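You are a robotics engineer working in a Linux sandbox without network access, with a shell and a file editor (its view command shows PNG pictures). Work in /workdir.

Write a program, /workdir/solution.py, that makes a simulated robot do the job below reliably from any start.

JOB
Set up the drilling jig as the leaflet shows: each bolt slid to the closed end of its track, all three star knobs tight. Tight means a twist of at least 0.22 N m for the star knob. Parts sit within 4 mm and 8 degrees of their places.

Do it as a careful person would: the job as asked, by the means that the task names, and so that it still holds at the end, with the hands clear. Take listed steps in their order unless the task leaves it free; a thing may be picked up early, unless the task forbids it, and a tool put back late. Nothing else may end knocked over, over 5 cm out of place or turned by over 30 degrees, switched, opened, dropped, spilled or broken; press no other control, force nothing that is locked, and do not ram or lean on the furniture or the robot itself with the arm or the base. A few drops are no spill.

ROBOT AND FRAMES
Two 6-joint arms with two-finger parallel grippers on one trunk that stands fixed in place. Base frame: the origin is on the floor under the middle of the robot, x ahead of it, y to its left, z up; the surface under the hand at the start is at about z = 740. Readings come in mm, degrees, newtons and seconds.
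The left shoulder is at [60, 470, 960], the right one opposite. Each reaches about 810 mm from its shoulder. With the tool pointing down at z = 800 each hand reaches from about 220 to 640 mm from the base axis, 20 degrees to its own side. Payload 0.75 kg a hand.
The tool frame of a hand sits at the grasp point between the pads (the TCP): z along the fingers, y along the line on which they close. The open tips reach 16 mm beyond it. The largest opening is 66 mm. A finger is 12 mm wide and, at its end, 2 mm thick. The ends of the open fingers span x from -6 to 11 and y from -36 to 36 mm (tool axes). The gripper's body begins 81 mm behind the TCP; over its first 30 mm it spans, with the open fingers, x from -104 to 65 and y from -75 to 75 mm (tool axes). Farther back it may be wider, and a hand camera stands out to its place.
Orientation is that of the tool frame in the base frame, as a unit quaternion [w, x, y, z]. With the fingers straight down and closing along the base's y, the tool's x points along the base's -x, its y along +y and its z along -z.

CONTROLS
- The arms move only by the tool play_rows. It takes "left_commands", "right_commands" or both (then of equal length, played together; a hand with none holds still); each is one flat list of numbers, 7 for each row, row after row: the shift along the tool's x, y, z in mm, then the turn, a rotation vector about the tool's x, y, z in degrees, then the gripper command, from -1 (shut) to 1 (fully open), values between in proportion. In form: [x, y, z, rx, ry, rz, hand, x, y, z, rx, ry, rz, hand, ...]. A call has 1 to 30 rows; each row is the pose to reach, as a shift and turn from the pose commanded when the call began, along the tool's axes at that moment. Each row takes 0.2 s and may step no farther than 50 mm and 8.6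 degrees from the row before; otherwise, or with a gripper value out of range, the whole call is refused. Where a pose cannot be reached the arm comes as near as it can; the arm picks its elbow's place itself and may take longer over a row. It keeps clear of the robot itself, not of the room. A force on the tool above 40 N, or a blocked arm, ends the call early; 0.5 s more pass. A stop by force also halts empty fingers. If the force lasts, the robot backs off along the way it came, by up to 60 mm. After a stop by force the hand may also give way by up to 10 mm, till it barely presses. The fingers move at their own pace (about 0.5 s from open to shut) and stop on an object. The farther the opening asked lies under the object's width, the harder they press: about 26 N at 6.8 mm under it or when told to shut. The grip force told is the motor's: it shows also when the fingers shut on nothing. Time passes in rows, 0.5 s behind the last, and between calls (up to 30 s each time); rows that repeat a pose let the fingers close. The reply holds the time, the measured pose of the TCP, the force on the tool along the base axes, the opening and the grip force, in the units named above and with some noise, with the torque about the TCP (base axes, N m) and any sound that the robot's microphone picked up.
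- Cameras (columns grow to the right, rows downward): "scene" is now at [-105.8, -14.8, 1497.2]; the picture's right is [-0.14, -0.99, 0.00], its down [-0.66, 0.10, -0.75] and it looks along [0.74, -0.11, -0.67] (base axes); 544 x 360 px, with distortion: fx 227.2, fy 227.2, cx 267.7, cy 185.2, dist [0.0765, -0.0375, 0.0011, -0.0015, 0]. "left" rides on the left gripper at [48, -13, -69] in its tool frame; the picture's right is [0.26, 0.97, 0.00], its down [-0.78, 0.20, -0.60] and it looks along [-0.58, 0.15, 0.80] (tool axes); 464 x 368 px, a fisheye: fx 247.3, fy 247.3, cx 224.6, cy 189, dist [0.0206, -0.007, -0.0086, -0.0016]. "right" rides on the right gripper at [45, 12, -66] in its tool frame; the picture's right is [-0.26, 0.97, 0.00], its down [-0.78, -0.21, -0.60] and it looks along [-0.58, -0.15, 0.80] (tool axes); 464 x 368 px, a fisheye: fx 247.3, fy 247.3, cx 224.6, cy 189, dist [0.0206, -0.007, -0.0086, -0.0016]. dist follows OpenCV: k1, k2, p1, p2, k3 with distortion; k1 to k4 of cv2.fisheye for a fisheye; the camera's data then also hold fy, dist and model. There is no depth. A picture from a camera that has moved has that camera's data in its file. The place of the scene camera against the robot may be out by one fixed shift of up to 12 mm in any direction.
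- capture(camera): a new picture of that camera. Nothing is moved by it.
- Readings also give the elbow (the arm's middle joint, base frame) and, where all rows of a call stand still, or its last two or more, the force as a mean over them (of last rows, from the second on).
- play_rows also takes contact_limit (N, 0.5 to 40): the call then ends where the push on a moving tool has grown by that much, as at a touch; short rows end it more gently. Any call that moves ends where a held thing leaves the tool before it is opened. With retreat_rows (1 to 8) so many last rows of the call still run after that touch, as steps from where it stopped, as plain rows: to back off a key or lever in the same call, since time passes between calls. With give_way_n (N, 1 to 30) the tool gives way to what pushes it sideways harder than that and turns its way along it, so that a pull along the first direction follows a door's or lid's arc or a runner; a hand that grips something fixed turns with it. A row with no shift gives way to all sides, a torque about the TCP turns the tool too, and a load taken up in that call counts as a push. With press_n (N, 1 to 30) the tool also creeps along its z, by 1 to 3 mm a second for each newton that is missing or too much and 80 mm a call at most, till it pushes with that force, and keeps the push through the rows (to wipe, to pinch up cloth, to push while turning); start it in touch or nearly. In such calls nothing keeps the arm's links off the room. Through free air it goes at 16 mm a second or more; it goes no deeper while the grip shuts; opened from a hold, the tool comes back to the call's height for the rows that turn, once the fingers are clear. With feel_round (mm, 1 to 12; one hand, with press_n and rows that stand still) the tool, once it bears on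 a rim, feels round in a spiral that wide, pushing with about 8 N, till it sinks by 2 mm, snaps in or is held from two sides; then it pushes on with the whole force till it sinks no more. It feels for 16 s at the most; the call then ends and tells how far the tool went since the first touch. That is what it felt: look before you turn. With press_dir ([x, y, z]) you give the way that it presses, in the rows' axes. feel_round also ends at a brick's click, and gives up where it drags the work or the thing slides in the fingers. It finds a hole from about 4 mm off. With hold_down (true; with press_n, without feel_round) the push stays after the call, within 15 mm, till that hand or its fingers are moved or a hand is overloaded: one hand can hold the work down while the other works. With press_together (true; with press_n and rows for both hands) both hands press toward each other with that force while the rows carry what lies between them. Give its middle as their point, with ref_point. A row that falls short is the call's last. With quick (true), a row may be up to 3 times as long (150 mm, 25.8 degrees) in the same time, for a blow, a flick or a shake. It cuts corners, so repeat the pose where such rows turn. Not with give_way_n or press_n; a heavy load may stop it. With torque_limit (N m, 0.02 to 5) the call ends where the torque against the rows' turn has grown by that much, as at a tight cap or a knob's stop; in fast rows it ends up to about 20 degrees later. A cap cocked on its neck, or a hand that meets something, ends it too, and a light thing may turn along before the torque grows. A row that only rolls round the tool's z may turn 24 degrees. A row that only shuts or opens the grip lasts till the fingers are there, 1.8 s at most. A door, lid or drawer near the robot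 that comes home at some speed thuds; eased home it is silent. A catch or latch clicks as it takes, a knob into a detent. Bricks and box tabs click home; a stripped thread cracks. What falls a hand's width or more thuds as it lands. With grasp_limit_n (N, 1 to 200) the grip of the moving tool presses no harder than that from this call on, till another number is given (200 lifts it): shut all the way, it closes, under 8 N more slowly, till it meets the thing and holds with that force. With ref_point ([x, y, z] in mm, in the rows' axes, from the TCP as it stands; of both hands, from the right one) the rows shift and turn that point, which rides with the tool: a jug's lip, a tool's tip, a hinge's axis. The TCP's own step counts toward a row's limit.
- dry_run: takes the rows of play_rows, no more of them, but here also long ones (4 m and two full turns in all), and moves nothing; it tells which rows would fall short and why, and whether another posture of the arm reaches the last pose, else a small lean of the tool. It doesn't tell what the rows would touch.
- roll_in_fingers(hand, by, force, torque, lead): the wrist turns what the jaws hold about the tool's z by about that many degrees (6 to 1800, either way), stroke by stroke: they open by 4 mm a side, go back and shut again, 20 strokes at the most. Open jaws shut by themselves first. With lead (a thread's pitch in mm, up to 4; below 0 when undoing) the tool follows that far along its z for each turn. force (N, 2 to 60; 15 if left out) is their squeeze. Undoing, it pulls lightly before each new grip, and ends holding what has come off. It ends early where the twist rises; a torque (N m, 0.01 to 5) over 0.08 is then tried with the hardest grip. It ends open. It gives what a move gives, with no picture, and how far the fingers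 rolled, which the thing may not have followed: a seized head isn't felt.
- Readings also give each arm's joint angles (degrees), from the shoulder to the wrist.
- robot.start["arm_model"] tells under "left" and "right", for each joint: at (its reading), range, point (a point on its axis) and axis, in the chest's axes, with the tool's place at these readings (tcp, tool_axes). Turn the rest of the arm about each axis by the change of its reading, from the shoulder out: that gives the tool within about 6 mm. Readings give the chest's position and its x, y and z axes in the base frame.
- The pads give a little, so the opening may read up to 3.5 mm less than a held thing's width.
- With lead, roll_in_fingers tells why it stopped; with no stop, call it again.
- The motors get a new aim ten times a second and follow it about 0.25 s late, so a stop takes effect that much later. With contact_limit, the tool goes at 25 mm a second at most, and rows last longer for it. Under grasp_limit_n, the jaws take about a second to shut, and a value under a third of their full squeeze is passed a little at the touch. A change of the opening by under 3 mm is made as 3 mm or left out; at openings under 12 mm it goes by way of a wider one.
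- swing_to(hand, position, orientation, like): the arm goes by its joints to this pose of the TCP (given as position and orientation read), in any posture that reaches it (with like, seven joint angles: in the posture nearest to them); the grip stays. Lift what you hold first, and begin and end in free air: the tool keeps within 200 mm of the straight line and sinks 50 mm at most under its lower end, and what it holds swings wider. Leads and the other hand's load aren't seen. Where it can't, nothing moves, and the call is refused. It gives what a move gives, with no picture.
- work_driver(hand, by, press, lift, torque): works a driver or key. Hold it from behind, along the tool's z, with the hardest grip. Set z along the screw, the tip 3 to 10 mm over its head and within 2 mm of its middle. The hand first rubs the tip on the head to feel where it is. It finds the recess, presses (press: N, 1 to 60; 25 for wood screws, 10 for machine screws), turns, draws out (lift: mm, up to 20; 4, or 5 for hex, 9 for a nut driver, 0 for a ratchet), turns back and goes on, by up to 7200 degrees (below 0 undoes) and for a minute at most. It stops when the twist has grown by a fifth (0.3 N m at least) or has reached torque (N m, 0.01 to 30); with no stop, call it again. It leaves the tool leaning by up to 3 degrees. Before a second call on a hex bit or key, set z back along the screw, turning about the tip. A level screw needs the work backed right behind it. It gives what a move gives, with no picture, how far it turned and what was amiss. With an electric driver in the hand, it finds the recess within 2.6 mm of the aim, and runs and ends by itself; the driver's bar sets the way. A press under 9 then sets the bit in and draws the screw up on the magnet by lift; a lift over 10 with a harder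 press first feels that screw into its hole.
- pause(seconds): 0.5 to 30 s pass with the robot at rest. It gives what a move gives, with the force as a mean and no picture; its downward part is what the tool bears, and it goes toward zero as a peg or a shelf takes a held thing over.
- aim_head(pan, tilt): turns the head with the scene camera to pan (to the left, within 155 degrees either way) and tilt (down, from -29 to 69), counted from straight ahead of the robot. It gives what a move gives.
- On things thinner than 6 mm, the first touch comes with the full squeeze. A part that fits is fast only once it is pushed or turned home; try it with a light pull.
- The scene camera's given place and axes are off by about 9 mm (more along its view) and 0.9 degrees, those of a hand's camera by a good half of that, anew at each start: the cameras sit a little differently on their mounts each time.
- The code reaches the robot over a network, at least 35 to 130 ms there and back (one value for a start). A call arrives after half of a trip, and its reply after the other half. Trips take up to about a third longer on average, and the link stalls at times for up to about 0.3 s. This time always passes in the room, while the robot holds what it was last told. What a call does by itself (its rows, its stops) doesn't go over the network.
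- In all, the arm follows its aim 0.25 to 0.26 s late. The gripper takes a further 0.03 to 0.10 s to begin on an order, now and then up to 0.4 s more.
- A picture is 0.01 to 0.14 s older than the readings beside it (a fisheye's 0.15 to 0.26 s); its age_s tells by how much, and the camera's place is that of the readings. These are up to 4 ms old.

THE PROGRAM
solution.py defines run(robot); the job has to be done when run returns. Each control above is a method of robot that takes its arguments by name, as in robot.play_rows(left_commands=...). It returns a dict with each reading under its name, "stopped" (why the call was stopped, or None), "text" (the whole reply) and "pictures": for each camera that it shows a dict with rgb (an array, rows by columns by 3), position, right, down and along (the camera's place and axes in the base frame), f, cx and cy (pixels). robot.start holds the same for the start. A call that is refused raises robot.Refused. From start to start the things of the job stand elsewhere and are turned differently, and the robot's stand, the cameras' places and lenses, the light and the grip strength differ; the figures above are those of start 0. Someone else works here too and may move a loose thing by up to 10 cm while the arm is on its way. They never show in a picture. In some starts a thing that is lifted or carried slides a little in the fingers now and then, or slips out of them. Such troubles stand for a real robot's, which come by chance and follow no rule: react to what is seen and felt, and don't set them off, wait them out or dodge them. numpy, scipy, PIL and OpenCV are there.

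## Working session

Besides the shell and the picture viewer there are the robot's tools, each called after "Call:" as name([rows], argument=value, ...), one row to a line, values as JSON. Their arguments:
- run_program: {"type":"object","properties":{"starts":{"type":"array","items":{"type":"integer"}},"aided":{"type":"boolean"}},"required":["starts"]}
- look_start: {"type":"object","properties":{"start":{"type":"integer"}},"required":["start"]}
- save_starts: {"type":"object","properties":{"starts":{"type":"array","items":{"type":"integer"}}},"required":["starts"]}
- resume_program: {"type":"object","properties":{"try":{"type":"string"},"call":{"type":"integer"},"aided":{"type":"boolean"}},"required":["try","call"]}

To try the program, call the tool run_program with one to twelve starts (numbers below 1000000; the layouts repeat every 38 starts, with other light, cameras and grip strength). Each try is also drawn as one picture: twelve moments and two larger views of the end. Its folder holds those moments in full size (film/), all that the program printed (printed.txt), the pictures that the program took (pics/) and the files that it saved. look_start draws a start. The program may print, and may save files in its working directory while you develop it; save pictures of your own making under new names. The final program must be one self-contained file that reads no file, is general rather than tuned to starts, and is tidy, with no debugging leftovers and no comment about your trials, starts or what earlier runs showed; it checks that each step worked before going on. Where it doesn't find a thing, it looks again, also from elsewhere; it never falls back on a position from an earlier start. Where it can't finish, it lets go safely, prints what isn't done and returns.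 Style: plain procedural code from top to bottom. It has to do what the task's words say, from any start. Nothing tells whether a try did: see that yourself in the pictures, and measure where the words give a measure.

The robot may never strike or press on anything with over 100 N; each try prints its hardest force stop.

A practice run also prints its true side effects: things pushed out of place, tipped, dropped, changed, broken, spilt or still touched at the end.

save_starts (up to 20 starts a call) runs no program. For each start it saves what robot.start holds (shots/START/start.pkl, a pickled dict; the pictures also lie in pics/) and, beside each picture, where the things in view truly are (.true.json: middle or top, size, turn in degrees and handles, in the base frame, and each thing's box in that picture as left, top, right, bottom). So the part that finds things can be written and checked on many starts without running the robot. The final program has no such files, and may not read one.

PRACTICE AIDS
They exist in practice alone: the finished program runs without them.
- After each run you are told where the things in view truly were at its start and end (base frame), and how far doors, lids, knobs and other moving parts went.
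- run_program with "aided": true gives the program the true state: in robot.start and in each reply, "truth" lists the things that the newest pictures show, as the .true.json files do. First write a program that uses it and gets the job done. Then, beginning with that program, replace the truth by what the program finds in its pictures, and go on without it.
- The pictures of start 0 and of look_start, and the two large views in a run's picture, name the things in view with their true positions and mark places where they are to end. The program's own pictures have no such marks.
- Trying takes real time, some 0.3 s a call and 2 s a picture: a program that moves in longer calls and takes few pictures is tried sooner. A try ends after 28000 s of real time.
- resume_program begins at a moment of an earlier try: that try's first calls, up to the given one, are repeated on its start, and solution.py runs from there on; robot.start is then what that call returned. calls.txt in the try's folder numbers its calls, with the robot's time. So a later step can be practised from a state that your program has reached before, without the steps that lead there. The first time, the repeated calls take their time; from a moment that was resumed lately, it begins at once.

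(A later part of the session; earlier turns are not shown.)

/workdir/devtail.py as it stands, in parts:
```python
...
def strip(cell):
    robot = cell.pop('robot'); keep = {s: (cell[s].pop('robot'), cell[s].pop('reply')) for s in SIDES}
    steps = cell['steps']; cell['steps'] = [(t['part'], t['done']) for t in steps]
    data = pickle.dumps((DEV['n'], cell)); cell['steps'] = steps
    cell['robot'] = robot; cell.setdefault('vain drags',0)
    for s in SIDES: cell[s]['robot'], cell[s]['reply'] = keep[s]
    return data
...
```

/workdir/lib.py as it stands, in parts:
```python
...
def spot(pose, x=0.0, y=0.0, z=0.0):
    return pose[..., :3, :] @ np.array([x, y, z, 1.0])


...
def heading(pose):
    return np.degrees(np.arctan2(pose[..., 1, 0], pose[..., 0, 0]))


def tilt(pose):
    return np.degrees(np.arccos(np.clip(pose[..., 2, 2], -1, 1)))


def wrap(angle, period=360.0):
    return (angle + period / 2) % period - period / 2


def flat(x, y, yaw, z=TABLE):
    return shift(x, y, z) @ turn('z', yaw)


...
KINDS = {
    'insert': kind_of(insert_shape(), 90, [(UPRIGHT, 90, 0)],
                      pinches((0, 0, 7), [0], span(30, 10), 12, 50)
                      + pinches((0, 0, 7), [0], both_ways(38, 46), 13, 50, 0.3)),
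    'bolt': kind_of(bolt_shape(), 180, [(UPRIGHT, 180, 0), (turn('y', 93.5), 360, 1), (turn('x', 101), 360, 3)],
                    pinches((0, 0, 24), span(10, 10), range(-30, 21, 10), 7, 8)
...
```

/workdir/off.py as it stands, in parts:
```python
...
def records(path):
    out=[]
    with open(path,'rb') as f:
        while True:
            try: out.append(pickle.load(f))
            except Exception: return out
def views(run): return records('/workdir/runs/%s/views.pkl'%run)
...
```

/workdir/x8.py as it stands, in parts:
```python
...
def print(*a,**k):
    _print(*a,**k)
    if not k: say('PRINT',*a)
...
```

```bash
cd /workdir; for r in runs/040_start*; do echo $r $(grep "   true" $r/notes.txt | tail -1 | cut -c1-300); done; echo; grep -c " draw \[" runs/040*/notes.txt | tr '\n' ' '; echo; grep -h " tight" runs/040*/notes.txt | awk '{printf "%s ",$NF}'; echo; grep -n "STEP the stop" -m1 -A60 runs/040_start36/notes.txt | grep -v "base \[\|  fence" | cut -c1-200
```

```text
runs/040_start28 [954 1436s] true insert [ 20 -42 21] 0 1; fence [ 0 48 42] -1 1; stop [-40 16 52] -1 1; bolt [-101 68 38] -6 1; bolt [-41 23 71] 83 1; knob [100 68 62] 83 1; knob [-41 23 94] 81 1; knob [-101 68 61] 143 1;
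runs/040_start29 [878 1437s] true insert [ 20 -42 20] 90 0; fence [ 0 48 42] -1 0; stop [-41 17 52] -2 0; bolt [-40 24 71] 83 0; bolt [101 67 39] -6 0; bolt [-99 69 39] 174 0; knob [-99 69 62] 84 0; knob [101 67 62] 83 0; knob [-40 24 94] -99 0;
runs/040_start30 [776 1336s] true insert [ 20 -42 20] 90 0; fence [ 1 47 42] -1 0; stop [-39 16 52] 0 0; bolt [101 67 39] 174 0; bolt [-99 68 39] 174 0; bolt [-39 22 71] 83 0; knob [-99 68 62] 87 0; knob [101 67 62] -139 0; knob [-39 22 94] -157 0;
runs/040_start31 [760 1240s] true insert [ 20 -42 20] -180 0; fence [ 0 48 42] -1 0; stop [-40 17 52] 0 0; bolt [-39 23 71] 81 0; bolt [101 67 39] -6 0; bolt [-99 69 39] -6 0; knob [-39 23 94] 51 0; knob [-99 69 62] 148 0; knob [101 67 62] -66 0;
runs/040_start32 [774 1215s] true insert [ 20 -42 20] -180 0; fence [ 1 46 42] 0 0; stop [-39 14 52] 0 0; bolt [-100 67 39] -6 0; bolt [100 67 39] -6 0; bolt [-38 21 71] -96 0; knob [-38 21 94] 21 0; knob [-100 67 62] 24 0; knob [100 67 62] 169 0;
runs/040_start33 [885 1378s] true insert [ 20 -42 20] -90 0; fence [-1 48 42] 0 0; stop [-40 16 52] 0 0; bolt [-39 23 71] -96 0; bolt [-100 68 39] -3 0; bolt [100 68 39] -6 0; knob [-100 68 62] 145 0; knob [100 68 62] -151 0; knob [-39 23 94] -100 0;
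runs/040_start34 [733 1149s] true insert [ 20 -41 20] -90 0; fence [ 0 49 42] 0 0; stop [-40 16 52] -2 0; bolt [100 68 39] -6 0; bolt [-100 68 39] -6 0; bolt [-39 23 71] 84 0; knob [100 68 62] -157 0; knob [-39 23 94] -38 0; knob [-100 68 62] 24 0;
runs/040_start35 [997 1552s] true insert [ 19 -41 22] -90 1; fence [-1 48 41] -1 1; stop [-40 16 51] 1 1; bolt [-41 23 70] 83 1; bolt [-100 69 36] -6 1; bolt [99 68 39] -6 1; knob [-101 69 60] -156 1; knob [99 68 63] 111 1; knob [-41 24 94] -161 1;
runs/040_start36 [579 927s] true insert [ 20 -42 20] 0 0; fence [ 1 48 42] 0 0; bolt [-39 23 70] 89 0; bolt [-100 67 39] 174 0; bolt [100 69 39] -6 0; knob [-100 67 62] 22 0; knob [100 69 62] 24 0;
runs/040_start37 [812 1315s] true insert [ 20 -42 20] -180 0; fence [ 0 46 42] 0 0; stop [-38 13 52] 3 0; bolt [-39 21 71] -94 0; knob [-99 67 62] -66 0; knob [-39 21 94] -35 0; knob [101 66 62] 28 0;
runs/040_start55 [529 843s] true insert [ 21 -42 20] 0 0; fence [-1 48 42] -1 0; bolt [100 66 39] 176 0; bolt [-100 68 39] 169 0; knob [-100 68 62] -14 0; knob [100 66 62] 139 0;
runs/040_start61 [849 1370s] true insert [ 19 -42 20] 90 0; fence [ 1 47 42] -1 0; stop [-39 16 52] 1 0; bolt [-99 69 39] 176 0; bolt [100 66 39] -6 0; bolt [-39 22 71] 86 0; knob [-99 69 62] -35 0; knob [100 66 62] -159 0; knob [-39 22 94] 88 0;

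runs/040_start28/notes.txt:0 runs/040_start29/notes.txt:0 runs/040_start30/notes.txt:0 runs/040_start31/notes.txt:0 runs/040_start32/notes.txt:0 runs/040_start33/notes.txt:0 runs/040_start34/notes.txt:0 runs/040_start35/notes.txt:0 runs/040_start36/notes.txt:0 runs/040_start37/notes.txt:0 runs/040_start55/notes.txt:0 runs/040_start61/notes.txt:0 
0.27 -0.55 0.22 0.3 -0.53 -0.19 0.18 0.18 1.06 -0.43 -0.66 0.69 0.2 -0.02 -0.01 -0.36 -0.56 1.1 -0.4 -0.22 0.91 0.65 -1.08 0.91 0.62 -0.22 0.88 0.05 0.74 0.1 -0.05 -0.32 -0.38 0.37 
321:[579 927s] STEP the stop
322-[579 927s] take stop right cost 5.5 grip 13 lean 20.24 to (array([448. ,  19. , 777.1]), 44)
323-[582 936s]  loose stop True [ 589.6 -360.2  748.5] moved [ 0.6  0.7 -0.7 -1.9  0.9  1.3] m 0.8 tilt 44.71
324-[586 943s]  took True w 35.3
325-[588 947s]  load stop w 35.3 moved [ 0.6  0.2  0.2  0.   0.6 -0.2] m 0.94
326-[591 953s] take stop left cost 1.11 grip 19 lean 35.0 to None
327-[594 963s]  loose stop True [455.2   5.3 777. ] moved [ 3.1 -2.4 -3.  -0.2  0.2 -0.5] m 0.89 tilt 44.2
328-[599 970s]  took True w 35.0
329-[599 970s] checkpoint 599 cpu 59
330-[602 980s]  load stop w 35.0 moved [ 10.4   0.4 -12.8  -0.5   1.1  -0.3] m 0.33
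333-[606 984s]  load stop w 35.0 moved [ 0.4  0.1 -0.7  0.3 -0.1  0.1] m 0.64
336-[606 984s]  hover 0 0 0 [0.3 2.  3.2 0.1 0.6 0.1]
337-[606 984s]   sink [0.3 2.  3.2 0.1 0.6 0.1] -2.61
338-[609 987s]   sink [ 0.6 -2.2  1.8 -0.9  0.1 -0.2] -1.13
339-[612 989s]   sink [-1.2  0.6 -1.6 -0.2  0.5  0. ] -2.04
340-[613 990s]   sink [ 0.2  0.4 -1.8 -0.3  0.2  0. ] 0.26
341-[614 990s]   sink [ 0.6  0.1 -1.9 -0.3  0.1  0. ] 2.62
342-[615 991s]   sink [ 2.  -0.5 -2.4 -0.5 -0.1  0.2] 4.61
343-[616 994s]   sink [ 8.2  0.5 -6.1 -1.4 -0.6  0.5] 0.98
344-[617 994s]  load stop w 35.0 moved [-3.6 -0.5 -0.6 -0.5 16.1  0.6] m 0.5
347-[617 994s]  leads [0.6] [-0.1 -4.6 32.6 15.8  0.9  0.6]
348-[624 1001s]  load stop w 35.0 moved [-0.2 -0.1  0.2 -0.3 -0.  -0.2] m 0.7
351-[624 1001s]  hover 0 0 0 [ 1.6  1.8  4.4  0.3  0.1 -0. ]
352-[624 1001s]   sink [ 1.6  1.8  4.4  0.3  0.1 -0. ] -1.57
353-[627 1003s]   sink [-0.7 -0.7  1.7 -0.1  0.4  0.2] -1.8
354-[630 1006s]   sink [ 1.6 -0.1  1.4  0.1 -0.1 -0.2] 0.48
355-[633 1008s]   sink [ 1.7 -2.  -0.5 -0.4 -0.1  0. ] 1.04
356-[634 1009s]   sink [ 1.8 -2.2 -1.9 -0.5 -0.2  0. ] 2.19
357-[635 1010s]   sink [ 1.7 -2.  -3.7 -0.7 -0.3 -0. ] 2.85
358-[636 1010s]   sink [ 2.4 -1.9 -4.2 -0.7 -0.4 -0. ] 4.82
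359-[637 1013s]   sink [ 6.4 -1.5 -5.7 -1.1 -0.6 -0.1] 3.31
360-[638 1013s]  load stop w 35.0 moved [-4.1 -0.  -0.6 -0.3 16.9  0.1] m 0.59
363-[638 1013s]  leads [0.4] [-1.8 -3.4 32.4 16.5  0.9 -0.5]
364-[643 1019s]  load stop w 35.0 moved [ 0.2  0.   0.6  0.3 -3.  -0. ] m 0.65
367-[643 1019s]  hover 0 -1.4 0 [ 3.   0.4  1.5 -0.2 -2.7  0. ]
368-[643 1019s]   sink [ 3.   0.4  1.5 -0.2 -2.7  0. ] -0.15
369-[646 1022s]   sink [ 0.9 -0.9 -0.9 -0.4 -2.4 -0.1] 0.56
370-[647 1022s]   sink [ 1.  -2.4 -2.  -0.6 -2.5 -0.3] 2.01
371-[648 1023s]   sink [ 1.5 -2.3 -3.6 -0.6 -2.6 -0.4] 2.88
372-[649 1024s]   sink [ 0.9 -1.7 -5.7 -0.5 -2.5 -0.6] 3.3
373-[650 1024s]  load stop w 35.0 moved [-1.7  0.2  3.7  0.2  2.2  0.1] m 0.71
376-[650 1024s]  leads [-0.8] [-1.8 -2.1 31.2 -0.2  0.7 -0.7]
377-[655 1029s]  load stop w 35.0 moved [-0.9 -0.   1.3  0.1  0.2 -0.1] m 0.72
380-[655 1029s]  hover -1.4 0 0 [ 1.5  1.   6.6  0.1  0.4 -0. ]
381-[655 1029s]   sink [ 1.5  1.   6.6  0.1  0.4 -0. ] -1.83
```

```bash
cd /workdir && sed -n 381,470p runs/040_start36/notes.txt | grep -v "base \[\|  fence" | cut -c1-170; cat v.py | head -40
```

```text
[655 1029s]   sink [ 1.5  1.   6.6  0.1  0.4 -0. ] -1.83
[658 1032s]   sink [-0.  -0.1  4.3 -0.   0.5  0.2] -1.53
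[659 1033s]   sink [ 0.3 -0.8  1.9 -0.1  0.5  0.2] -1.45
[662 1035s]   sink [-0.5  0.1  0.5  0.3  0.6 -0.1] -0.31
[664 1037s]   sink [ 0.6 -0.6  0.2  0.2  0.4 -0.2] 1.78
[667 1039s]   sink [ 1.  -0.8 -0.1 -0.   0.2  0.2] 4.37
[668 1041s]   sink [ 2.5 -0.8 -0.5 -0.2 -0.1  0.1] 4.0
[669 1044s]   sink [ 3.6  0.5 -0.9  0.1  0.1  0.1] 3.54
[674 1048s]  load stop w 35.0 moved [-0.9 -0.1  1.4  0.1  0.1 -0.1] m 0.72
[674 1048s]  hover 0 1.4 0 [ 0.5  0.6  5.6 -0.1  0.4  0.1]
[674 1048s]   sink [ 0.5  0.6  5.6 -0.1  0.4  0.1] -0.4
[677 1051s]   sink [-0.4 -0.5  3.5 -0.1  0.2 -0.4] 0.16
[680 1054s]   sink [-0.3  1.   1.1 -0.   0.1  0.2] 0.1
[683 1056s]   sink [ 1.7 -0.1  0.5 -0.5 -0.2 -0. ] 2.3
[686 1058s]   sink [ 0.8  0.4  0.9 -0.6  0.3  0.5] 6.19
[687 1061s]   sink [ 1.9 -2.1  0.5 -1.1  0.1  0.2] 5.72
[688 1063s]   sink [ 2.8 -1.6  0.3 -1.1  0.1  0.2] 5.52
[693 1068s]  load stop w 35.0 moved [-0.8 -0.   1.6 -0.1  0.  -0. ] m 0.74
[693 1068s]  hover 1.4 0 0 [ 1.3  0.4  7.7  0.3  0.2 -0.1]
[693 1068s]   sink [ 1.3  0.4  7.7  0.3  0.2 -0.1] -0.57
[696 1071s]   sink [-1.1 -0.3  5.6  0.2  0.5 -0.2] 0.03
[699 1073s]   sink [-0.3  0.2  3.5  0.3  0.1 -0.3] 0.1
[700 1074s]   sink [-0.  -0.2  2.4  0.2  0.  -0.4] 1.46
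[703 1076s]   sink [ 1.4 -0.3  1.7 -0.2 -0.1 -0.1] 3.47
[706 1079s]   sink [ 1.5 -0.2  1.9 -0.3  0.   0.1] 6.95
[707 1081s]   sink [ 4.4  1.1  0.7 -0.3  0.  -0.1] 5.84
[708 1084s]   sink [ 4.9  1.   0.7 -0.3  0.2 -0.2] 5.76
[713 1088s]  load stop w 35.0 moved [-0.5 -0.   0.4  0.1  0.8  0.1] m 0.73
[713 1088s]  hover 0 0 0.6 [-0.2  0.6  5.2 -0.1  1.   0.1]
[713 1088s]   sink [-0.2  0.6  5.2 -0.1  1.   0.1] -1.56
[716 1091s]   sink [-0.8  0.1  4.2  0.   0.9  0.2] -0.32
[719 1093s]   sink [ 0.6 -1.3  2.8 -0.2  0.4 -0.3] 0.48
[722 1096s]   sink [0.9 1.1 2.5 0.2 0.3 0.1] 3.27
[725 1098s]   sink [ 1.3  0.2  2.3  0.   0.4 -0.1] 6.2
[726 1100s]   sink [ 3.4 -1.3  2.4 -0.6  0.4 -0.4] 6.26
[727 1103s]   sink [ 4.5 -1.4  1.8 -0.8  0.3 -0.3] 5.72
[731 1107s]  load stop w 35.0 moved [-0.1  0.   0.2  0.2  0.4  0.1] m 0.73
[731 1107s]  hover 0 0 -0.6 [ 0.5  0.5  7.7 -0.3  0.6 -0.5]
[731 1107s]   sink [ 0.5  0.5  7.7 -0.3  0.6 -0.5] 0.16
[734 1110s]   sink [-0.8  1.2  3.3 -0.1  0.7  0.1] -1.72
[737 1112s]   sink [ 0.2 -0.6  2.3 -0.5  0.4 -0. ] -0.29
[740 1114s]   sink [ 1.1 -0.8  1.9 -0.6  0.  -0.3] 1.99
[743 1117s]   sink [ 1.1  0.5  2.1 -0.5  0.4  0.3] 5.36
[744 1119s]   sink [ 3.2  0.8  1.6 -0.5  0.1 -0.3] 4.78
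[745 1121s]   sink [ 4.4 -0.1  1.1 -0.8 -0.1 -0.3] 4.3
[749 1125s]  load stop w 35.0 moved [-0.1 -0.   0.1  0.1  0.5  0. ] m 0.71
[749 1125s]  hover 0 0 0 [ 0.7 -0.2  4.5 -0.3  0.7 -0.1]
[749 1125s]   sink [ 0.7 -0.2  4.5 -0.3  0.7 -0.1] 0.15
[752 1128s]   sink [-0.2  0.4  3.2  0.1  0.5  0.1] 1.56
[753 1129s]   sink [ 0.3 -0.3  2.8 -0.1  0.3 -0.1] 3.58
[754 1131s]   sink [ 2.7 -0.   2.  -0.4  0.1  0.1] 2.81
[757 1134s]   sink [ 2.8  0.4  2.4 -0.5  1.  -0.2] 7.42
[758 1136s]   sink [ 2.8 -0.6  2.4 -0.8  1.1 -0.4] 7.43
[763 1141s]  load stop w 35.0 moved [-0.   0.  -0.1  0.1  0.2 -0. ] m 0.71
[763 1141s]  hover -1.5 -1.5 0 [ 0.2  0.6  3.  -0.2  0.1 -0.2]
[763 1141s]   sink [ 0.2  0.6  3.  -0.2  0.1 -0.2] -0.66
[765 1143s]   sink [ 0.1 -0.8  1.7 -0.4 -0.1 -0.3] 0.63
[767 1145s]   sink [ 0.  -0.3  1.6 -0.3 -0.2 -0.1] 3.08
[768 1145s]   sink [ 0.1 -0.5  1.6 -0.5 -0.2  0. ] 5.57
[769 1148s]   sink [ 4.1 -1.1  0.6 -0.7 -0.7  0.1] 4.6
[770 1150s]   sink [ 5.3  0.2 -0.1 -0.6 -0.8  0.2] 3.88
[775 1155s]  load stop w 35.0 moved [-0.2 -0.   0.2  0.1  0.4 -0.1] m 0.69
[775 1155s]  hover 1.5 -1.5 0 [-0.4 -0.8  5.5 -0.1  0.6 -0.3]
[775 1155s]   sink [-0.4 -0.8  5.5 -0.1  0.6 -0.3] -0.65
[778 1158s]   sink [ 0.9 -0.7  3.1 -0.5 -0.1  0.3] -0.8
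[781 1160s]   sink [-0.8  0.3  1.7 -0.   0.4 -0.1] 0.81
[784 1162s]   sink [ 0.7 -0.1  1.2 -0.2 -0.   0.1] 2.73
[787 1165s]   sink [ 1.9 -0.6  0.7 -0.5  0.1 -0.2] 5.28
[788 1167s]   sink [ 4.6 -0.2  0.  -0.5 -0.  -0.4] 4.63
[789 1169s]   sink [ 5.6  1.8 -0.3 -0.4  0.3  0. ] 4.33
[794 1174s]  load stop w 35.0 moved [-0.1  0.   0.1  0.   0.3 -0. ] m 0.67
[794 1174s]  hover -1.5 1.5 0 [ 1.7  0.1  9.2 -0.3  0.6 -0.2]
[794 1174s]   sink [ 1.7  0.1  9.2 -0.3  0.6 -0.2] -0.99
[797 1177s]   sink [0.9 2.2 5.7 0.2 1.  0.4] -1.26
from off import *
# v.py run n,n,n [scale half] : crops round the tool tip with fits
run=sys.argv[1]; ns=[int(x) for x in sys.argv[2].split(',')]
scale=float(sys.argv[3]) if len(sys.argv)>3 else 1; half=int(sys.argv[4]) if len(sys.argv)>4 else 0
nofit=len(sys.argv)>5 and sys.argv[5]=='n'; cols=int(sys.argv[6]) if len(sys.argv)>6 else 3
V={v['n']:v for v in views(run)}; F=records(f'runs/{run}/fits.pkl'); ims=[]
for n in ns:
    v=ready(V[n]); m=[] if nofit else [(BASE if k=='base' else KINDS[k],T) for a,k,T in F if a==n]
    ims.append(draw(v,m,scale,spot(v['tool'],0,0,30) if half else None,half))
save('tmp/a.png',tile(ims,min(cols,len(ims))))
```

```bash
cd /workdir && python v.py 040_start36 594,602,617,650,655,713 1.3 0 n 3 && sed -n 470,520p runs/040_start36/notes.txt | grep -v "base \[\|  fence\|sink" | cut -c1-170
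```

```text
[813 1193s]  load stop w 35.0 moved [ 0.2  0.  -0.4 -0.2 -0.6  0.1] m 0.73
[813 1193s]  hover 1.5 1.5 0 [ 0.1 -0.3  4.3  0.4 -0.6 -0.1]
[823 1206s] PRINT Trouble: the stop does not go on
[826 1218s]  load stop w 35.0 moved [ 0.1 -0.  -0.2 -0.4  1.1 -0.2] m 0.68
[827 1219s]   <play_rows> stopped in row 5 (left hand): the force on the tool passed its limit at 40 N (the readings are from after the stop) 
[827 1219s] PRINT Trouble: the left arm was stopped (stopped in row 5 (left hand): the force on the tool passed its limit at 40 N (the readings are from after the stop); 
[829 1222s]  load stop w 35.0 moved [ 0.2  0.  -0.5 -0.2  0.7 -0.1] m 0.67
[830 1224s]   <play_rows> stopped in row 5 (left hand): the force on the tool passed its limit at 40 N (the readings are from after the stop) 
[830 1224s] PRINT Trouble: the left arm was stopped (stopped in row 5 (left hand): the force on the tool passed its limit at 40 N (the readings are from after the stop); 
[832 1226s]  load stop w 35.0 moved [ 0.  -0.1 -0.4 -0.2  1.  -0.2] m 0.68
[833 1228s]   <play_rows> stopped in row 5 (left hand): the force on the tool passed its limit at 40 N (the readings are from after the stop) 
[833 1228s] PRINT Trouble: the left arm was stopped (stopped in row 5 (left hand): the force on the tool passed its limit at 40 N (the readings are from after the stop); 
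[835 1231s]  load stop w 35.0 moved [-1.  -0.1  0.2 -0.1  1.4 -0. ] m 0.69
[836 1232s]   <play_rows> stopped in row 4 (left hand): the force on the tool passed its limit at 40 N (the readings are from after the stop) 
[836 1232s] PRINT Trouble: the left arm was stopped (stopped in row 4 (left hand): the force on the tool passed its limit at 40 N (the readings are from after the stop); 
[838 1235s]  load stop w 35.0 moved [ 0.8  0.  -0.7 -0.1  0.4 -0. ] m 0.71
[839 1236s]   <play_rows> stopped in row 4 (left hand): the force on the tool passed its limit at 40 N (the readings are from after the stop) 
[839 1236s] PRINT Trouble: the left arm was stopped (stopped in row 4 (left hand): the force on the tool passed its limit at 40 N (the readings are from after the stop); 
[841 1239s]  load stop w 35.0 moved [ 0.1  0.  -0.4 -0.   0.7 -0. ] m 0.71
[842 1240s]   <play_rows> stopped in row 3 (left hand): the force on the tool passed its limit at 40 N (the readings are from after the stop) 
[842 1240s] PRINT Trouble: the left arm was stopped (stopped in row 3 (left hand): the force on the tool passed its limit at 40 N (the readings are from after the stop); 
[844 1243s]  load stop w 35.0 moved [ 0.1 -0.  -0.3 -0.   0.7 -0. ] m 0.72
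[845 1244s]   <play_rows> stopped in row 3 (left hand): the force on the tool passed its limit at 40 N (the readings are from after the stop) 
[845 1244s] PRINT Trouble: the left arm was stopped (stopped in row 3 (left hand): the force on the tool passed its limit at 40 N (the readings are from after the stop); 
[847 1247s]  load stop w 35.0 moved [ 0.1  0.  -0.3 -0.1  0.6 -0. ] m 0.73
[848 1248s]   <play_rows> stopped in row 4 (left hand): the force on the tool passed its limit at 40 N (the readings are from after the stop) 
[848 1248s] PRINT Trouble: the left arm was stopped (stopped in row 4 (left hand): the force on the tool passed its limit at 40 N (the readings are from after the stop); 
[850 1251s]  load stop w 35.0 moved [ 0.   0.  -0.2 -0.1  0.6 -0. ] m 0.74
[851 1252s]   <play_rows> stopped in row 4 (left hand): the force on the tool passed its limit at 40 N (the readings are from after the stop) 
[851 1252s] PRINT Trouble: the left arm was stopped (stopped in row 4 (left hand): the force on the tool passed its limit at 40 N (the readings are from after the stop); 
[852 1255s]   <play_rows> stopped in row 10 (left hand): the force on the tool passed its limit at 40 N (the readings are from after the stop) 
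[852 1255s] PRINT Trouble: the left arm was stopped (stopped in row 10 (left hand): the force on the tool passed its limit at 40 N (the readings are from after the stop);
[853 1258s]   <play_rows> stopped in row 11 (left hand): the force on the tool passed its limit at 40 N (the readings are from after the stop) 
[853 1258s] PRINT Trouble: the left arm was stopped (stopped in row 11 (left hand): the force on the tool passed its limit at 40 N (the readings are from after the stop);
[854 1261s]   <play_rows> stopped in row 11 (left hand): the force on the tool passed its limit at 40 N (the readings are from after the stop) 
[854 1261s] PRINT Trouble: the left arm was stopped (stopped in row 11 (left hand): the force on the tool passed its limit at 40 N (the readings are from after the stop);
[855 1263s]   <play_rows> stopped in row 11 (left hand): the force on the tool passed its limit at 40 N (the readings are from after the stop) 
```

View /workdir/tmp/a.png

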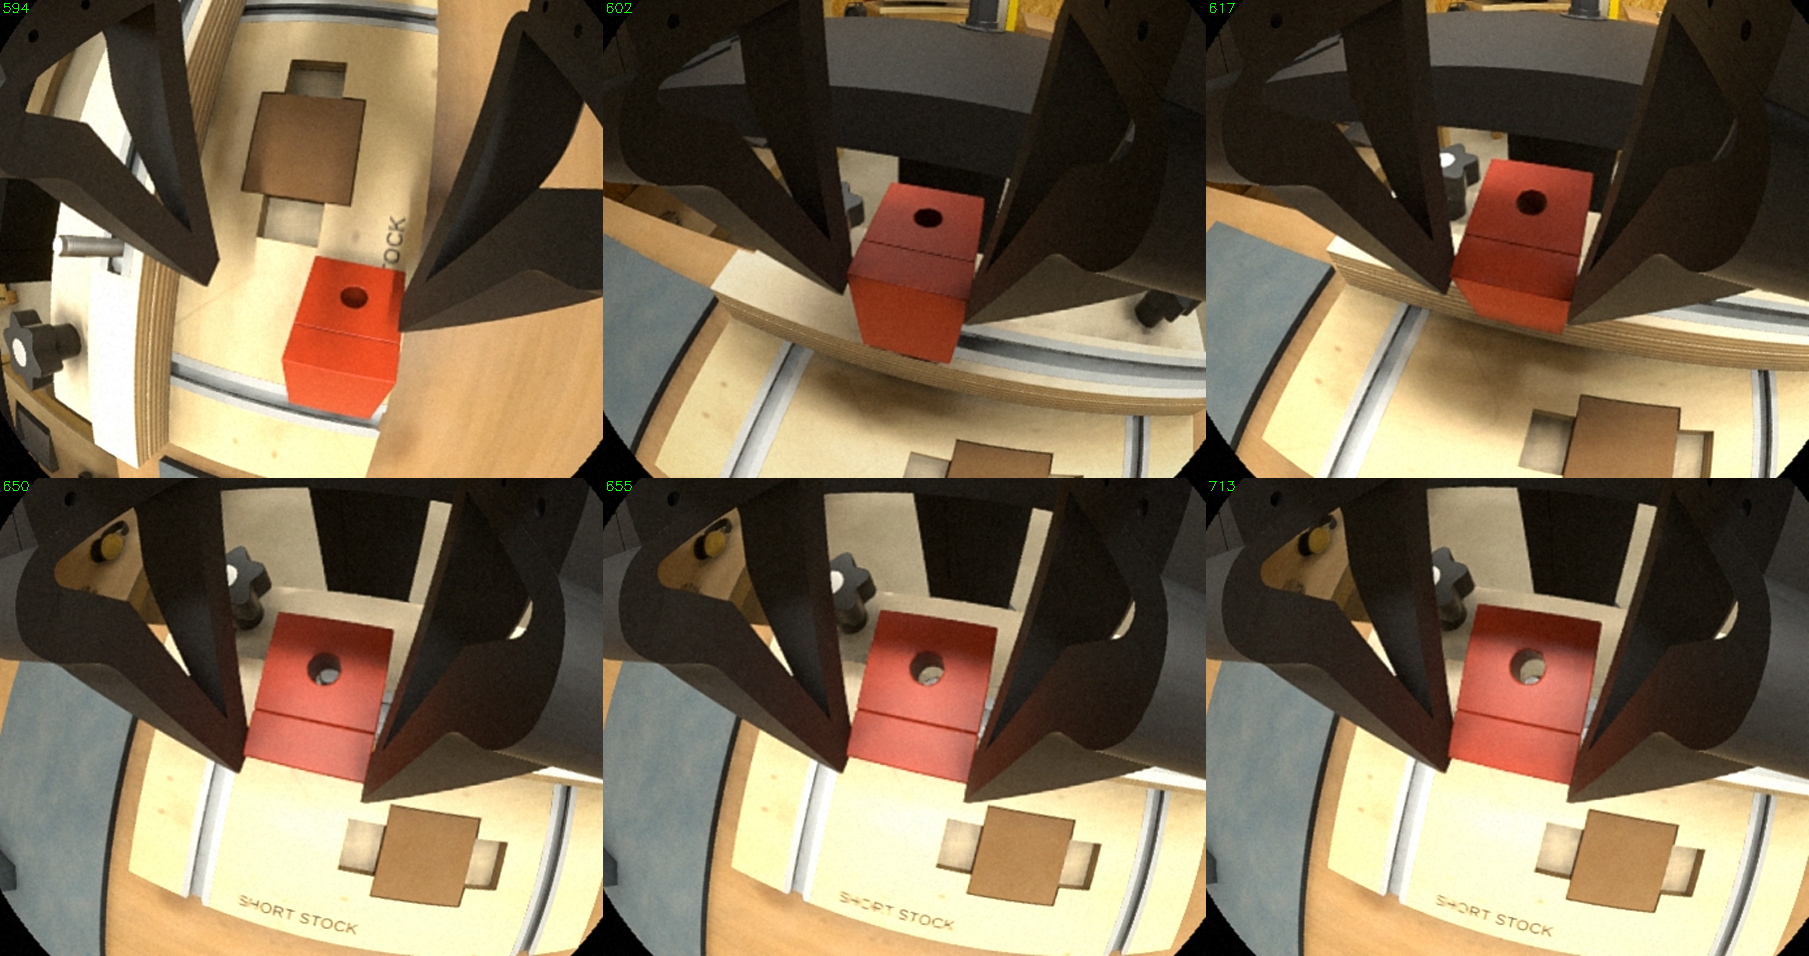

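```bash
cd /workdir && cat > t52.py <<'EOF'
from off import *
run=sys.argv[1]; a,b=int(sys.argv[2]),int(sys.argv[3])
F=records(f'runs/{run}/fits.pkl')
for v in views(run):
    if not a<=v['n']<=b: continue
    T={t['name']:t for t in v['truth']}
    if 'fence stop' not in T or 'jig base' not in T: continue
    B=flat(*T['jig base']['centre'][:2],T['jig base']['yaw'])
    bolts=[np.round(spot(inv(B),*t['centre'])) for t in v['truth'] if t['name']=='track bolt' and t['centre'][2]>795]
    s=T['fence stop']
    print(v['n'],'stop',np.round(spot(inv(B),*s['centre'])),round(wrap(s['yaw']-heading(B))),s['tilt'],'bolt',bolts,[t['tilt'] for t in v['truth'] if t['name']=='track bolt' and t['centre'][2]>795],'base',T['jig base']['centre'],T['jig base']['yaw'],'tool',np.round(spot(inv(B)@v['tool'])),'lean %.0f'%(180-tilt(v['tool'])))
print(KINDS['stop']['middle'])
EOF
python t52.py 040_start36 600 830; grep "^\[\(606\|655\|674\|713\) " runs/040_start36/notes.txt | cut -c1-170;  python v.py 040_start36 606,655,713 1.3 0 y 3
```

```text
602 stop [-38.  27.  93.] 1 1 bolt [array([-39.,  23.,  70.])] [0] base [372.0, 67.0, 753.0] 90.0 tool [-39.  -3. 131.] lean 9
606 stop [-37.  17.  87.] 1 0 bolt [array([-39.,  23.,  70.])] [0] base [372.0, 67.0, 753.0] 90.0 tool [-38. -14. 124.] lean 9
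617 stop [-38.  13.  84.] 1 16 bolt [array([-39.,  23.,  70.])] [0] base [372.0, 67.0, 753.0] 90.0 tool [-38. -23. 116.] lean 8
624 stop [-37.  14.  89.] 0 1 bolt [array([-39.,  23.,  70.])] [0] base [372.0, 67.0, 753.0] 90.0 tool [-38. -12. 127.] lean 7
638 stop [-40.  13.  83.] 0 11 bolt [array([-39.,  23.,  70.])] [0] base [372.0, 67.0, 753.0] 90.0 tool [-41. -17. 117.] lean 8
643 stop [-38.  10.  87.] 0 5 bolt [array([-39.,  23.,  70.])] [0] base [372.0, 67.0, 753.0] 90.0 tool [-40. -10. 126.] lean 24
650 stop [-40.  16.  84.] -1 5 bolt [array([-40.,  24.,  70.])] [3] base [372.0, 67.0, 753.0] 90.0 tool [-42.  -8. 118.] lean 24
655 stop [-39.  17.  89.] 0 7 bolt [array([-39.,  23.,  70.])] [0] base [372.0, 67.0, 753.0] 90.0 tool [-41.  -7. 124.] lean 24
674 stop [-38.  20.  89.] 0 9 bolt [array([-39.,  23.,  70.])] [0] base [372.0, 67.0, 753.0] 90.0 tool [-40.  -5. 122.] lean 24
693 stop [-37.  19.  90.] 0 11 bolt [array([-39.,  23.,  70.])] [0] base [372.0, 67.0, 753.0] 90.0 tool [-39.  -7. 122.] lean 24
713 stop [-38.  20.  87.] 1 13 bolt [array([-39.,  23.,  70.])] [0] base [372.0, 67.0, 753.0] 90.0 tool [-39.  -6. 118.] lean 24
731 stop [-38.  20.  91.] -1 13 bolt [array([-39.,  23.,  70.])] [0] base [372.0, 67.0, 753.0] 90.0 tool [-40.  -6. 121.] lean 25
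749 stop [-39.  20.  87.] 0 14 bolt [array([-39.,  23.,  70.])] [0] base [372.0, 67.0, 753.0] 90.0 tool [-40.  -6. 117.] lean 25
763 stop [-40.  19.  86.] 0 13 bolt [array([-39.,  23.,  70.])] [0] base [372.0, 67.0, 753.0] 90.0 tool [-42.  -7. 117.] lean 26
775 stop [-38.  19.  89.] 0 14 bolt [array([-39.,  23.,  70.])] [0] base [372.0, 67.0, 753.0] 90.0 tool [-40.  -7. 119.] lean 26
794 stop [-40.  22.  92.] 0 15 bolt [array([-39.,  23.,  70.])] [0] base [372.0, 67.0, 753.0] 90.0 tool [-42.  -4. 122.] lean 26
813 stop [-38.  22.  88.] 0 11 bolt [array([-39.,  23.,  70.])] [0] base [372.0, 67.0, 753.0] 90.0 tool [-40.  -3. 118.] lean 27
826 stop [-55. -83.  65.] -90 34 bolt [array([-39.,  23.,  70.])] [0] base [372.0, 67.0, 753.0] 90.0 tool [-47. -90.  98.] lean 72
829 stop [-59. -79.  68.] -90 34 bolt [array([-39.,  23.,  70.])] [0] base [374.0, 66.0, 753.0] 89.0 tool [-50. -87. 100.] lean 73
[-0.  -6.7 -6. ]
[606 984s]  load stop w 35.0 moved [ 0.4  0.1 -0.7  0.3 -0.1  0.1] m 0.64
[606 984s]  base [ 0.7  0.8  0.9  0.5 -0.   0.1] 0.84 [8.6 8.2]
[606 984s]    fence [ 0.4  0.7 -0.1 -0.   0.  -0.1] 0.81
[606 984s]  hover 0 0 0 [0.3 2.  3.2 0.1 0.6 0.1]
[606 984s]   sink [0.3 2.  3.2 0.1 0.6 0.1] -2.61
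[655 1029s]  load stop w 35.0 moved [-0.9 -0.   1.3  0.1  0.2 -0.1] m 0.72
[655 1029s]  base [ 0.6  0.3  1.8  0.5 -0.2 -0.1] 0.83 [8.2 8.2]
[655 1029s]    fence [0.4 1.1 0.  0.  0.  0. ] 0.57
[655 1029s]  hover -1.4 0 0 [ 1.5  1.   6.6  0.1  0.4 -0. ]
[655 1029s]   sink [ 1.5  1.   6.6  0.1  0.4 -0. ] -1.83
[674 1048s]  load stop w 35.0 moved [-0.9 -0.1  1.4  0.1  0.1 -0.1] m 0.72
[674 1048s]  base [-0.7 -0.2  2.3  0.4 -0.2  0.1] 0.83 [8.5 8. ]
[674 1048s]    fence [ 0.4  1.2  0.1  0.   0.  -0.2] 0.55
[674 1048s]  hover 0 1.4 0 [ 0.5  0.6  5.6 -0.1  0.4  0.1]
[674 1048s]   sink [ 0.5  0.6  5.6 -0.1  0.4  0.1] -0.4
[713 1088s]  load stop w 35.0 moved [-0.5 -0.   0.4  0.1  0.8  0.1] m 0.73
[713 1088s]  base [ 0.2 -0.6  1.7  0.3 -0.2 -0.2] 0.82 [8.2 8.2]
[713 1088s]    fence [ 0.4  0.9  0.   0.   0.  -0.1] 0.6
[713 1088s]  hover 0 0 0.6 [-0.2  0.6  5.2 -0.1  1.   0.1]
[713 1088s]   sink [-0.2  0.6  5.2 -0.1  1.   0.1] -1.56
```

View /workdir/tmp/a.png

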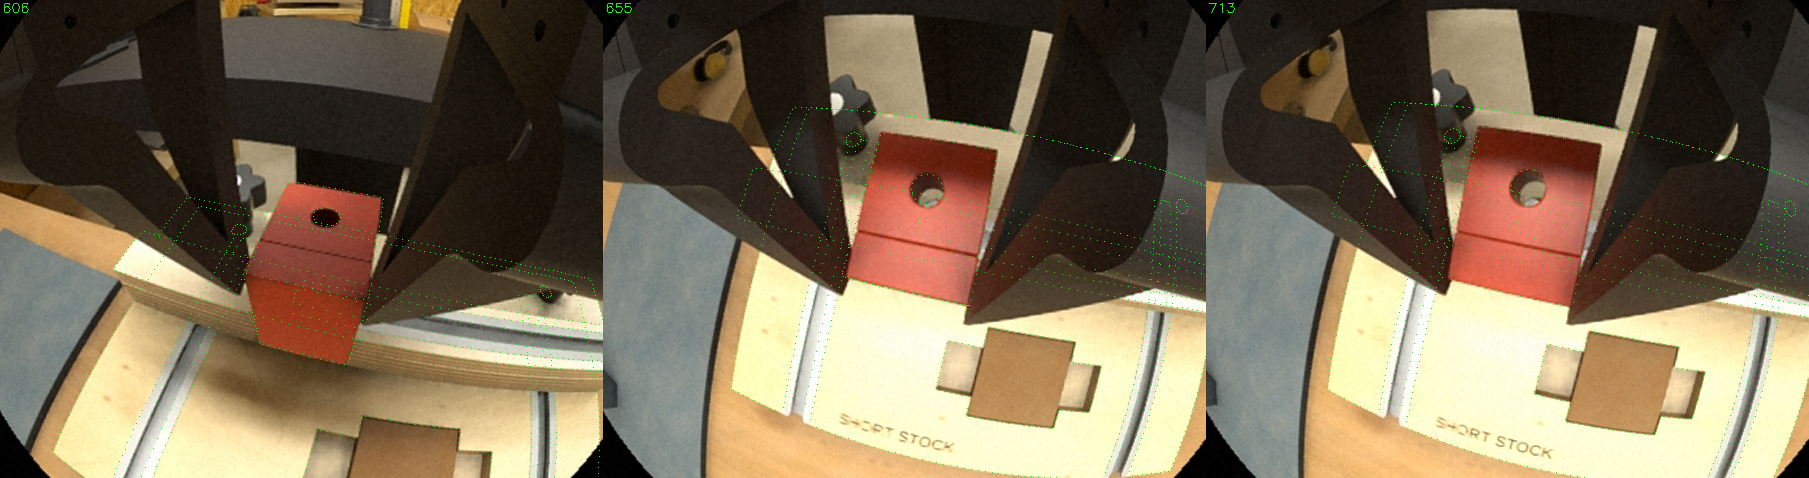

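```bash
cd /workdir && grep -H " load " runs/03[57]_*/notes.txt runs/040*/notes.txt | python -c "
import sys,re,numpy as np
for l in sys.stdin:
    v=np.array([float(x) for x in re.findall(r'-?[\d.]+',l.split('moved')[1])])
    if np.linalg.norm(v[:3])>5 or np.linalg.norm(v[3:6])>7: print(l.strip().replace('runs/','').replace('/notes.txt',''))
"; echo; awk '/STEP the third bolt/{f=1} f' runs/040_start55/notes.txt | grep -v "  fence \[" | head -60 | cut -c1-200
```

```text
035_start13:[581 995s]  load stop w 35.3 moved [ 0.2 -0.  -7.4  0.2 -3.   0.4] m 0.37
035_start13:[689 1160s]  load knob w 38.4 moved [-3.1 -0.2 -5.2 -0.6  0.8 -0.5] m 0.17
035_start15:[303 518s]  load fence w 29.7 moved [ 0.2  0.  -5.2 -0.4  0.4  0.2] m 0.45
040_start28:[382 629s]  load fence w 29.7 moved [-2.1 -0.2 -5.7 -0.8 -0.  -0.5] m 0.54
040_start30:[144 312s]  load bolt w 6.3 moved [-1.2 -0.2  5.3 -0.4  8.3  0.1] m 0.43
040_start31:[114 227s]  load bolt w 6.2 moved [-6.6 -0.2  4.4  0.  16.9  0.6] m 0.44
040_start36:[602 980s]  load stop w 35.0 moved [ 10.4   0.4 -12.8  -0.5   1.1  -0.3] m 0.33
040_start36:[617 994s]  load stop w 35.0 moved [-3.6 -0.5 -0.6 -0.5 16.1  0.6] m 0.5
040_start36:[638 1013s]  load stop w 35.0 moved [-4.1 -0.  -0.6 -0.3 16.9  0.1] m 0.59
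040_start36:[859 1272s]  load stop w 35.0 moved [ 6.2 -0.1 -0.8 -0.1 -1.9 -0. ] m 0.7
040_start37:[580 950s]  load bolt w 6.1 moved [-4.4  0.1 -3.3 -0.2 -0.5  0.4] m 0.34

[529 843s] STEP the third bolt
[529 843s] take bolt left cost 5.29 grip 4 lean 8.48 to None
[532 851s]  loose bolt True [440.5 284.6 768.7] moved [11.3  3.4 -1.4  0.1  1.4 -2.3] m 0.6 tilt 0.12
[536 856s]  took True w 6.1
[536 856s] checkpoint 536 cpu 59
[540 874s]  load bolt w 6.1 moved [-0.1  0.   0.2  0.2  0.  -0.3] m 0.51
[540 874s]  base [ 6.7  9.8  0.1 -0.  -0.6  4.3] 0.72 [6.5 9.1]
[548 882s]  base [-0.1 -0.2 -0.2 -0.2 -0.6 -0.1] 0.68 [7.3 5.5]
[548 882s]  stood [-0.3 -0.  -0.   0.4  0.  -2.4] 0.68 w 44.2
[553 886s]  base [-0.  -0.  -0.2 -0.2 -0.6 -0.1] 0.66 [7.2 5.9]
[553 886s]  stood [-0.8 -1.9 -0.   0.1  0.   0.4] 0.41 w 6.1
[553 886s]  yerr 2.96 tilt 0 at [ 1.2  1.1 15.5] lean 9.76 elbow 64.95 head 77.9
[555 890s]   LATE [ 0.1  1.4 -3.7  0.1  1.7  0.3] [ 0.2 -0.7  0.4 -0.8 -0.4  0.1] 2
[557 891s]   LATE [ 0.1  0.6 -4.3 -0.2  2.5  0.1] [ 0.4  0.8 -2.6 -0.8  1.2  0.3] 1
[558 892s]   LATE [-0.1  2.4 -7.2  0.   3.1 -0. ] [ 0.5  1.5 -4.6 -0.9  3.   0.4] 1
[559 892s]   LATE [ 0.   2.6 -7.3  0.3  2.7 -0.1] [ 0.4  3.5 -5.  -0.9  4.   0.4] 1
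[562 894s]  base [ 0.1  3.1 -0.4  0.1 -0.3 -0.3] 0.51 [5.3 5.7]
[571 907s]  FEED -0.3/-29.7(0.9,6.1) 1.9/-29.2(0.8,7.0) 3.9/-28.9(0.6,6.7) 6.4/-28.8(-0.3,7.0) 9.6/-28.8(0.2,6.7) 11.5/-29.3(1.5,7.0)
[572 907s]  base [-15.5   0.1   0.1   0.5  -0.3   1. ] 0.73 [8.8 6.6]
[572 907s]  NOSE [ -4.2  -3.9 -30.   -0.6]
[581 921s]  base [-1.4 -0.3 -1.1  0.  -0.3  0.7] 0.68 [7.7 6.1]
[581 921s]  BACK [  8.4  -5.5 -30.8   1.3]
[583 925s]   LATE [-0.2 -1.8  4.4 -0.6 -3.9 -0. ] [ 0.9  4.  -5.  -0.2  4.   0.4] 14
[584 925s]  load bolt w 6.4 moved [ 0.7  0.4 -0.1  0.3 -0.1  1.2] m 0.56
[584 925s]  base [-31.2 -23.1   0.5   0.9   0.2  -9.9] 0.67 [4.8 7.4]
[585 930s]   LATE [-0.1  0.2  3.6 -0.3 -0.5  0.4] [ 0.7  2.2 -3.  -0.8  2.   0.4] 13
[590 934s]  base [-7.5 -0.7 -0.2 -0.  -0.  -0.1] 0.06 [1.1 0.5]
[590 934s] PRINT Trouble: the base is not where it was
[596 956s]  base [-16.7 -21.1  -0.3   0.1  -0.1  -6. ] 0.69 [7.2 6.7]
[596 956s] checkpoint 596 cpu 68
[596 956s] STEP the third bolt
[596 956s] take bolt left cost 0.22 grip 15 lean 3.63 to None
[599 967s]  loose bolt True [314.   35.7 771.2] moved [ 11.  -11.5 -16.3 -74.7 -67.2 -67.3] m 0.21 tilt 93.49
[599 967s]  took False w 28.2
[599 967s] PRINT Trouble: no bolt can be brought to its place
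[603 974s]  base [ 1.6 -1.1  0.7 -0.3  0.2  0.1] 0.86 [8.9 8.3]
[611 984s] parts fe 0.75 kn 0.78 kn 0.70 kn 0.75 bo 0.57 bo 0.62 st 0.76 in 0.70 bo 0.30
[611 984s] checkpoint 611 cpu 72
[611 984s] STEP the third bolt
[611 984s] take bolt left cost 15.11 grip 89 lean 10.8 to (array([472. , 330.4, 760.5]), 101)
[613 992s]  loose bolt True [383.9 270.  771.1] moved [ 4.6 -4.8 -0.5 -8.8  2.6 89.4] m 0.48 tilt 93.52
[613 992s]  took False w 28.2
[613 992s] take bolt left cost 12.62 grip 73 lean 3.52 to (array([388.5, 200.3, 772.4]), 94)
[615 994s]  loose bolt True [383.5 270.4 771.3] moved [ 0.1  0.  -0.5  0.5  0.  -0. ] m 0.56 tilt 93.49
[621 1002s]  took False w 28.2
[621 1002s] take bolt left cost 12.95 grip 71 lean 18.49 to (array([388.5, 200.3, 772.4]), 94)
[623 1005s]  loose bolt True [384.8 269.3 772.6] moved [ 1.4  0.1  1.6 -0.2 -0.   0. ] m 0.41 tilt 93.5
[628 1012s]  took False w 28.2
[628 1012s] take bolt left cost 13.43 grip 75 lean 16.5 to (array([468.5, 330.3, 755.4]), 94)
[630 1015s]  loose bolt True [382.6 270.6 773.6] moved [ 0.8  0.2 -2.7  0.   0.  -0. ] m 0.3 tilt 93.49
[635 1022s]  took False w 28.2
[635 1022s] take bolt left cost 14.62 grip 73 lean 3.49 to (array([388.5, 200.3, 772.4]), 94)
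[637 1025s]  loose bolt True [382.7 270.4 773.6] moved [-1.9  0.   0.3 -0.1  5.4 -0. ] m 0.53 tilt 88.09
[643 1032s]  took False w 28.2
[643 1032s] take bolt left cost 14.86 grip 71 lean 13.09 to (array([388.5, 200.3, 772.4]), 94)
[645 1035s]  loose bolt True [383.9 269.6 773.7] moved [ 1.9 -0.1  1.5 -0.1 -5.4  0. ] m 0.47 tilt 93.51
[650 1042s]  took False w 28.2
[650 1042s] take bolt left cost 15.42 grip 75 lean 16.49 to (array([468.5, 330.3, 755.4]), 94)
[652 1045s]  loose bolt True [382.2 270.8 774.4] moved [ 0.6  0.2 -2.1  0.2  0.  -0. ] m 0.31 tilt 93.49
[657 1052s]  took False w 28.2
```

```bash
cd /workdir && cat t33.py | head -30; python t33.py 040_start55 536 562 left | cut -c1-220
```

```text
from off import *
# commanded minus measured joints
run,a,b,s=sys.argv[1],int(sys.argv[2]),int(sys.argv[3]),sys.argv[4]
np.set_printoptions(precision=2)
L=records(f'runs/{run}/log.pkl'); cmd=None
st=pickle.load(open('shots/%d/start.pkl'%(int(run.split('start')[1])%38),'rb')); cmd=read_pose(st,s)
for n,name,k,r in L:
    if s+'_commands' in k:
        rows=np.reshape(k[s+'_commands'],(-1,7)); cmd=cmd@nudge(rows[-1,:6])
        if r['stopped']: cmd=read_pose(r,s)
        if a<=n<=b: q=inverse(s,read_pose(r,s)); print(n,len(rows),q,inverse(s,cmd)-q,r[s+'_width'])
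536 4 [-20.8   26.48 104.88 -12.85  47.88 -87.88] [ 0.63 -0.19 -1.29  0.57  0.67  0.48] 6.1
537 30 [-37.48  28.78  91.17  -4.27  56.95  -1.38] [ 0.03  0.6  -0.32 -0.25 -0.05  2.02] 6.1
538 30 [-55.96  36.03  78.43   3.48  59.54  98.26] [-0.28  0.22  0.22 -0.61 -0.32  1.55] 6.1
539 19 [-65.52  42.93  73.75   8.05  56.08 147.17] [-0.13 -0.24  1.16 -1.14 -0.49  1.33] 6.1
541 5 [-65.18  47.82  65.68   6.46  59.05 144.5 ] [ 0.34 -0.39  0.95 -1.13 -0.93  0.83] 6.1
542 1 [-65.15  47.79  66.25   6.48  57.93 144.45] [ 0.3  -0.13  1.08 -1.07 -0.22  0.84] 6.1
543 1 [-65.13  48.13  66.04   6.45  58.13 144.34] [ 0.29 -0.24  1.35 -1.02 -0.71  0.91] 6.1
544 1 [-65.16  48.2   65.93   6.64  58.19 144.22] [ 0.32 -0.07  1.51 -1.19 -1.06  0.99] 6.1
545 1 [-65.14  48.38  65.94   6.65  58.   144.21] [ 0.3  -0.    1.56 -1.18 -1.17  0.96] 6.1
546 1 [-65.14  48.35  65.69   6.76  58.21 143.98] [ 0.12 -1.13  1.51 -1.31 -1.37  1.21] 6.1
547 1 [-65.08  48.3   65.74   6.45  58.27 144.18] [ 0.06 -1.07  1.46 -1.   -1.43  1.  ] 44.2
549 3 [-64.69  48.41  65.21   5.83  58.34 147.03] [ 0.2  -0.32  0.69 -1.   -0.41  1.49] 44.2
550 1 [-64.69  48.59  64.78   5.74  58.9  147.58] [ 0.19 -0.49  1.12 -1.24 -1.01  1.46] 44.2
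551 1 [-64.66  48.55  64.86   5.56  58.68 147.8 ] [ 0.16 -0.46  1.05 -1.32 -0.67  1.43] 44.2
552 1 [-64.67  48.65  64.74   5.49  58.62 147.7 ] [ 0.18 -0.55  1.17 -1.24 -0.61  1.52] 6.1
554 10 [-63.42  71.45  11.22   3.93  88.44 149.9 ] [ 0.25 -5.64 11.6  -0.87 -6.11  0.55] 6.1
555 2 [-63.45  69.91  15.6    4.04  86.2  149.2 ] [ 0.39 -5.15  7.26 -0.8  -3.82  0.56] 6.1
556 1 [-63.41  71.13  13.06   4.07  88.24 149.57] [ 0.48 -4.75  9.78 -0.81 -5.36  0.63] 6.1
557 1 [-63.39  70.64  16.2    4.24  85.42 149.43] [ 0.56 -4.73  6.77 -0.99 -3.45  0.73] 6.1
558 1 [-63.3   68.86  19.12   4.22  84.77 149.45] [ 0.47 -3.56  4.41 -0.97 -2.23  0.64] 6.1
559 1 [-63.33  68.72  19.22   3.96  85.22 149.52] [ 0.5  -1.72  4.5  -0.68 -1.95  0.55] 6.1
560 1 [-63.83  69.91  21.4    3.49  84.52 149.49] [ 1.   -0.15  1.53 -0.19  0.3   0.82] 6.1
561 1 [-64.24  70.11  23.     5.34  79.76 148.6 ] [1.41 0.7  0.72 0.08 0.1  0.37] 6.1
```

```bash
cd /workdir && python v.py 040_start55 540,553,562,572,584,613 1.2 0 n 3
```

```text
(no output)
```

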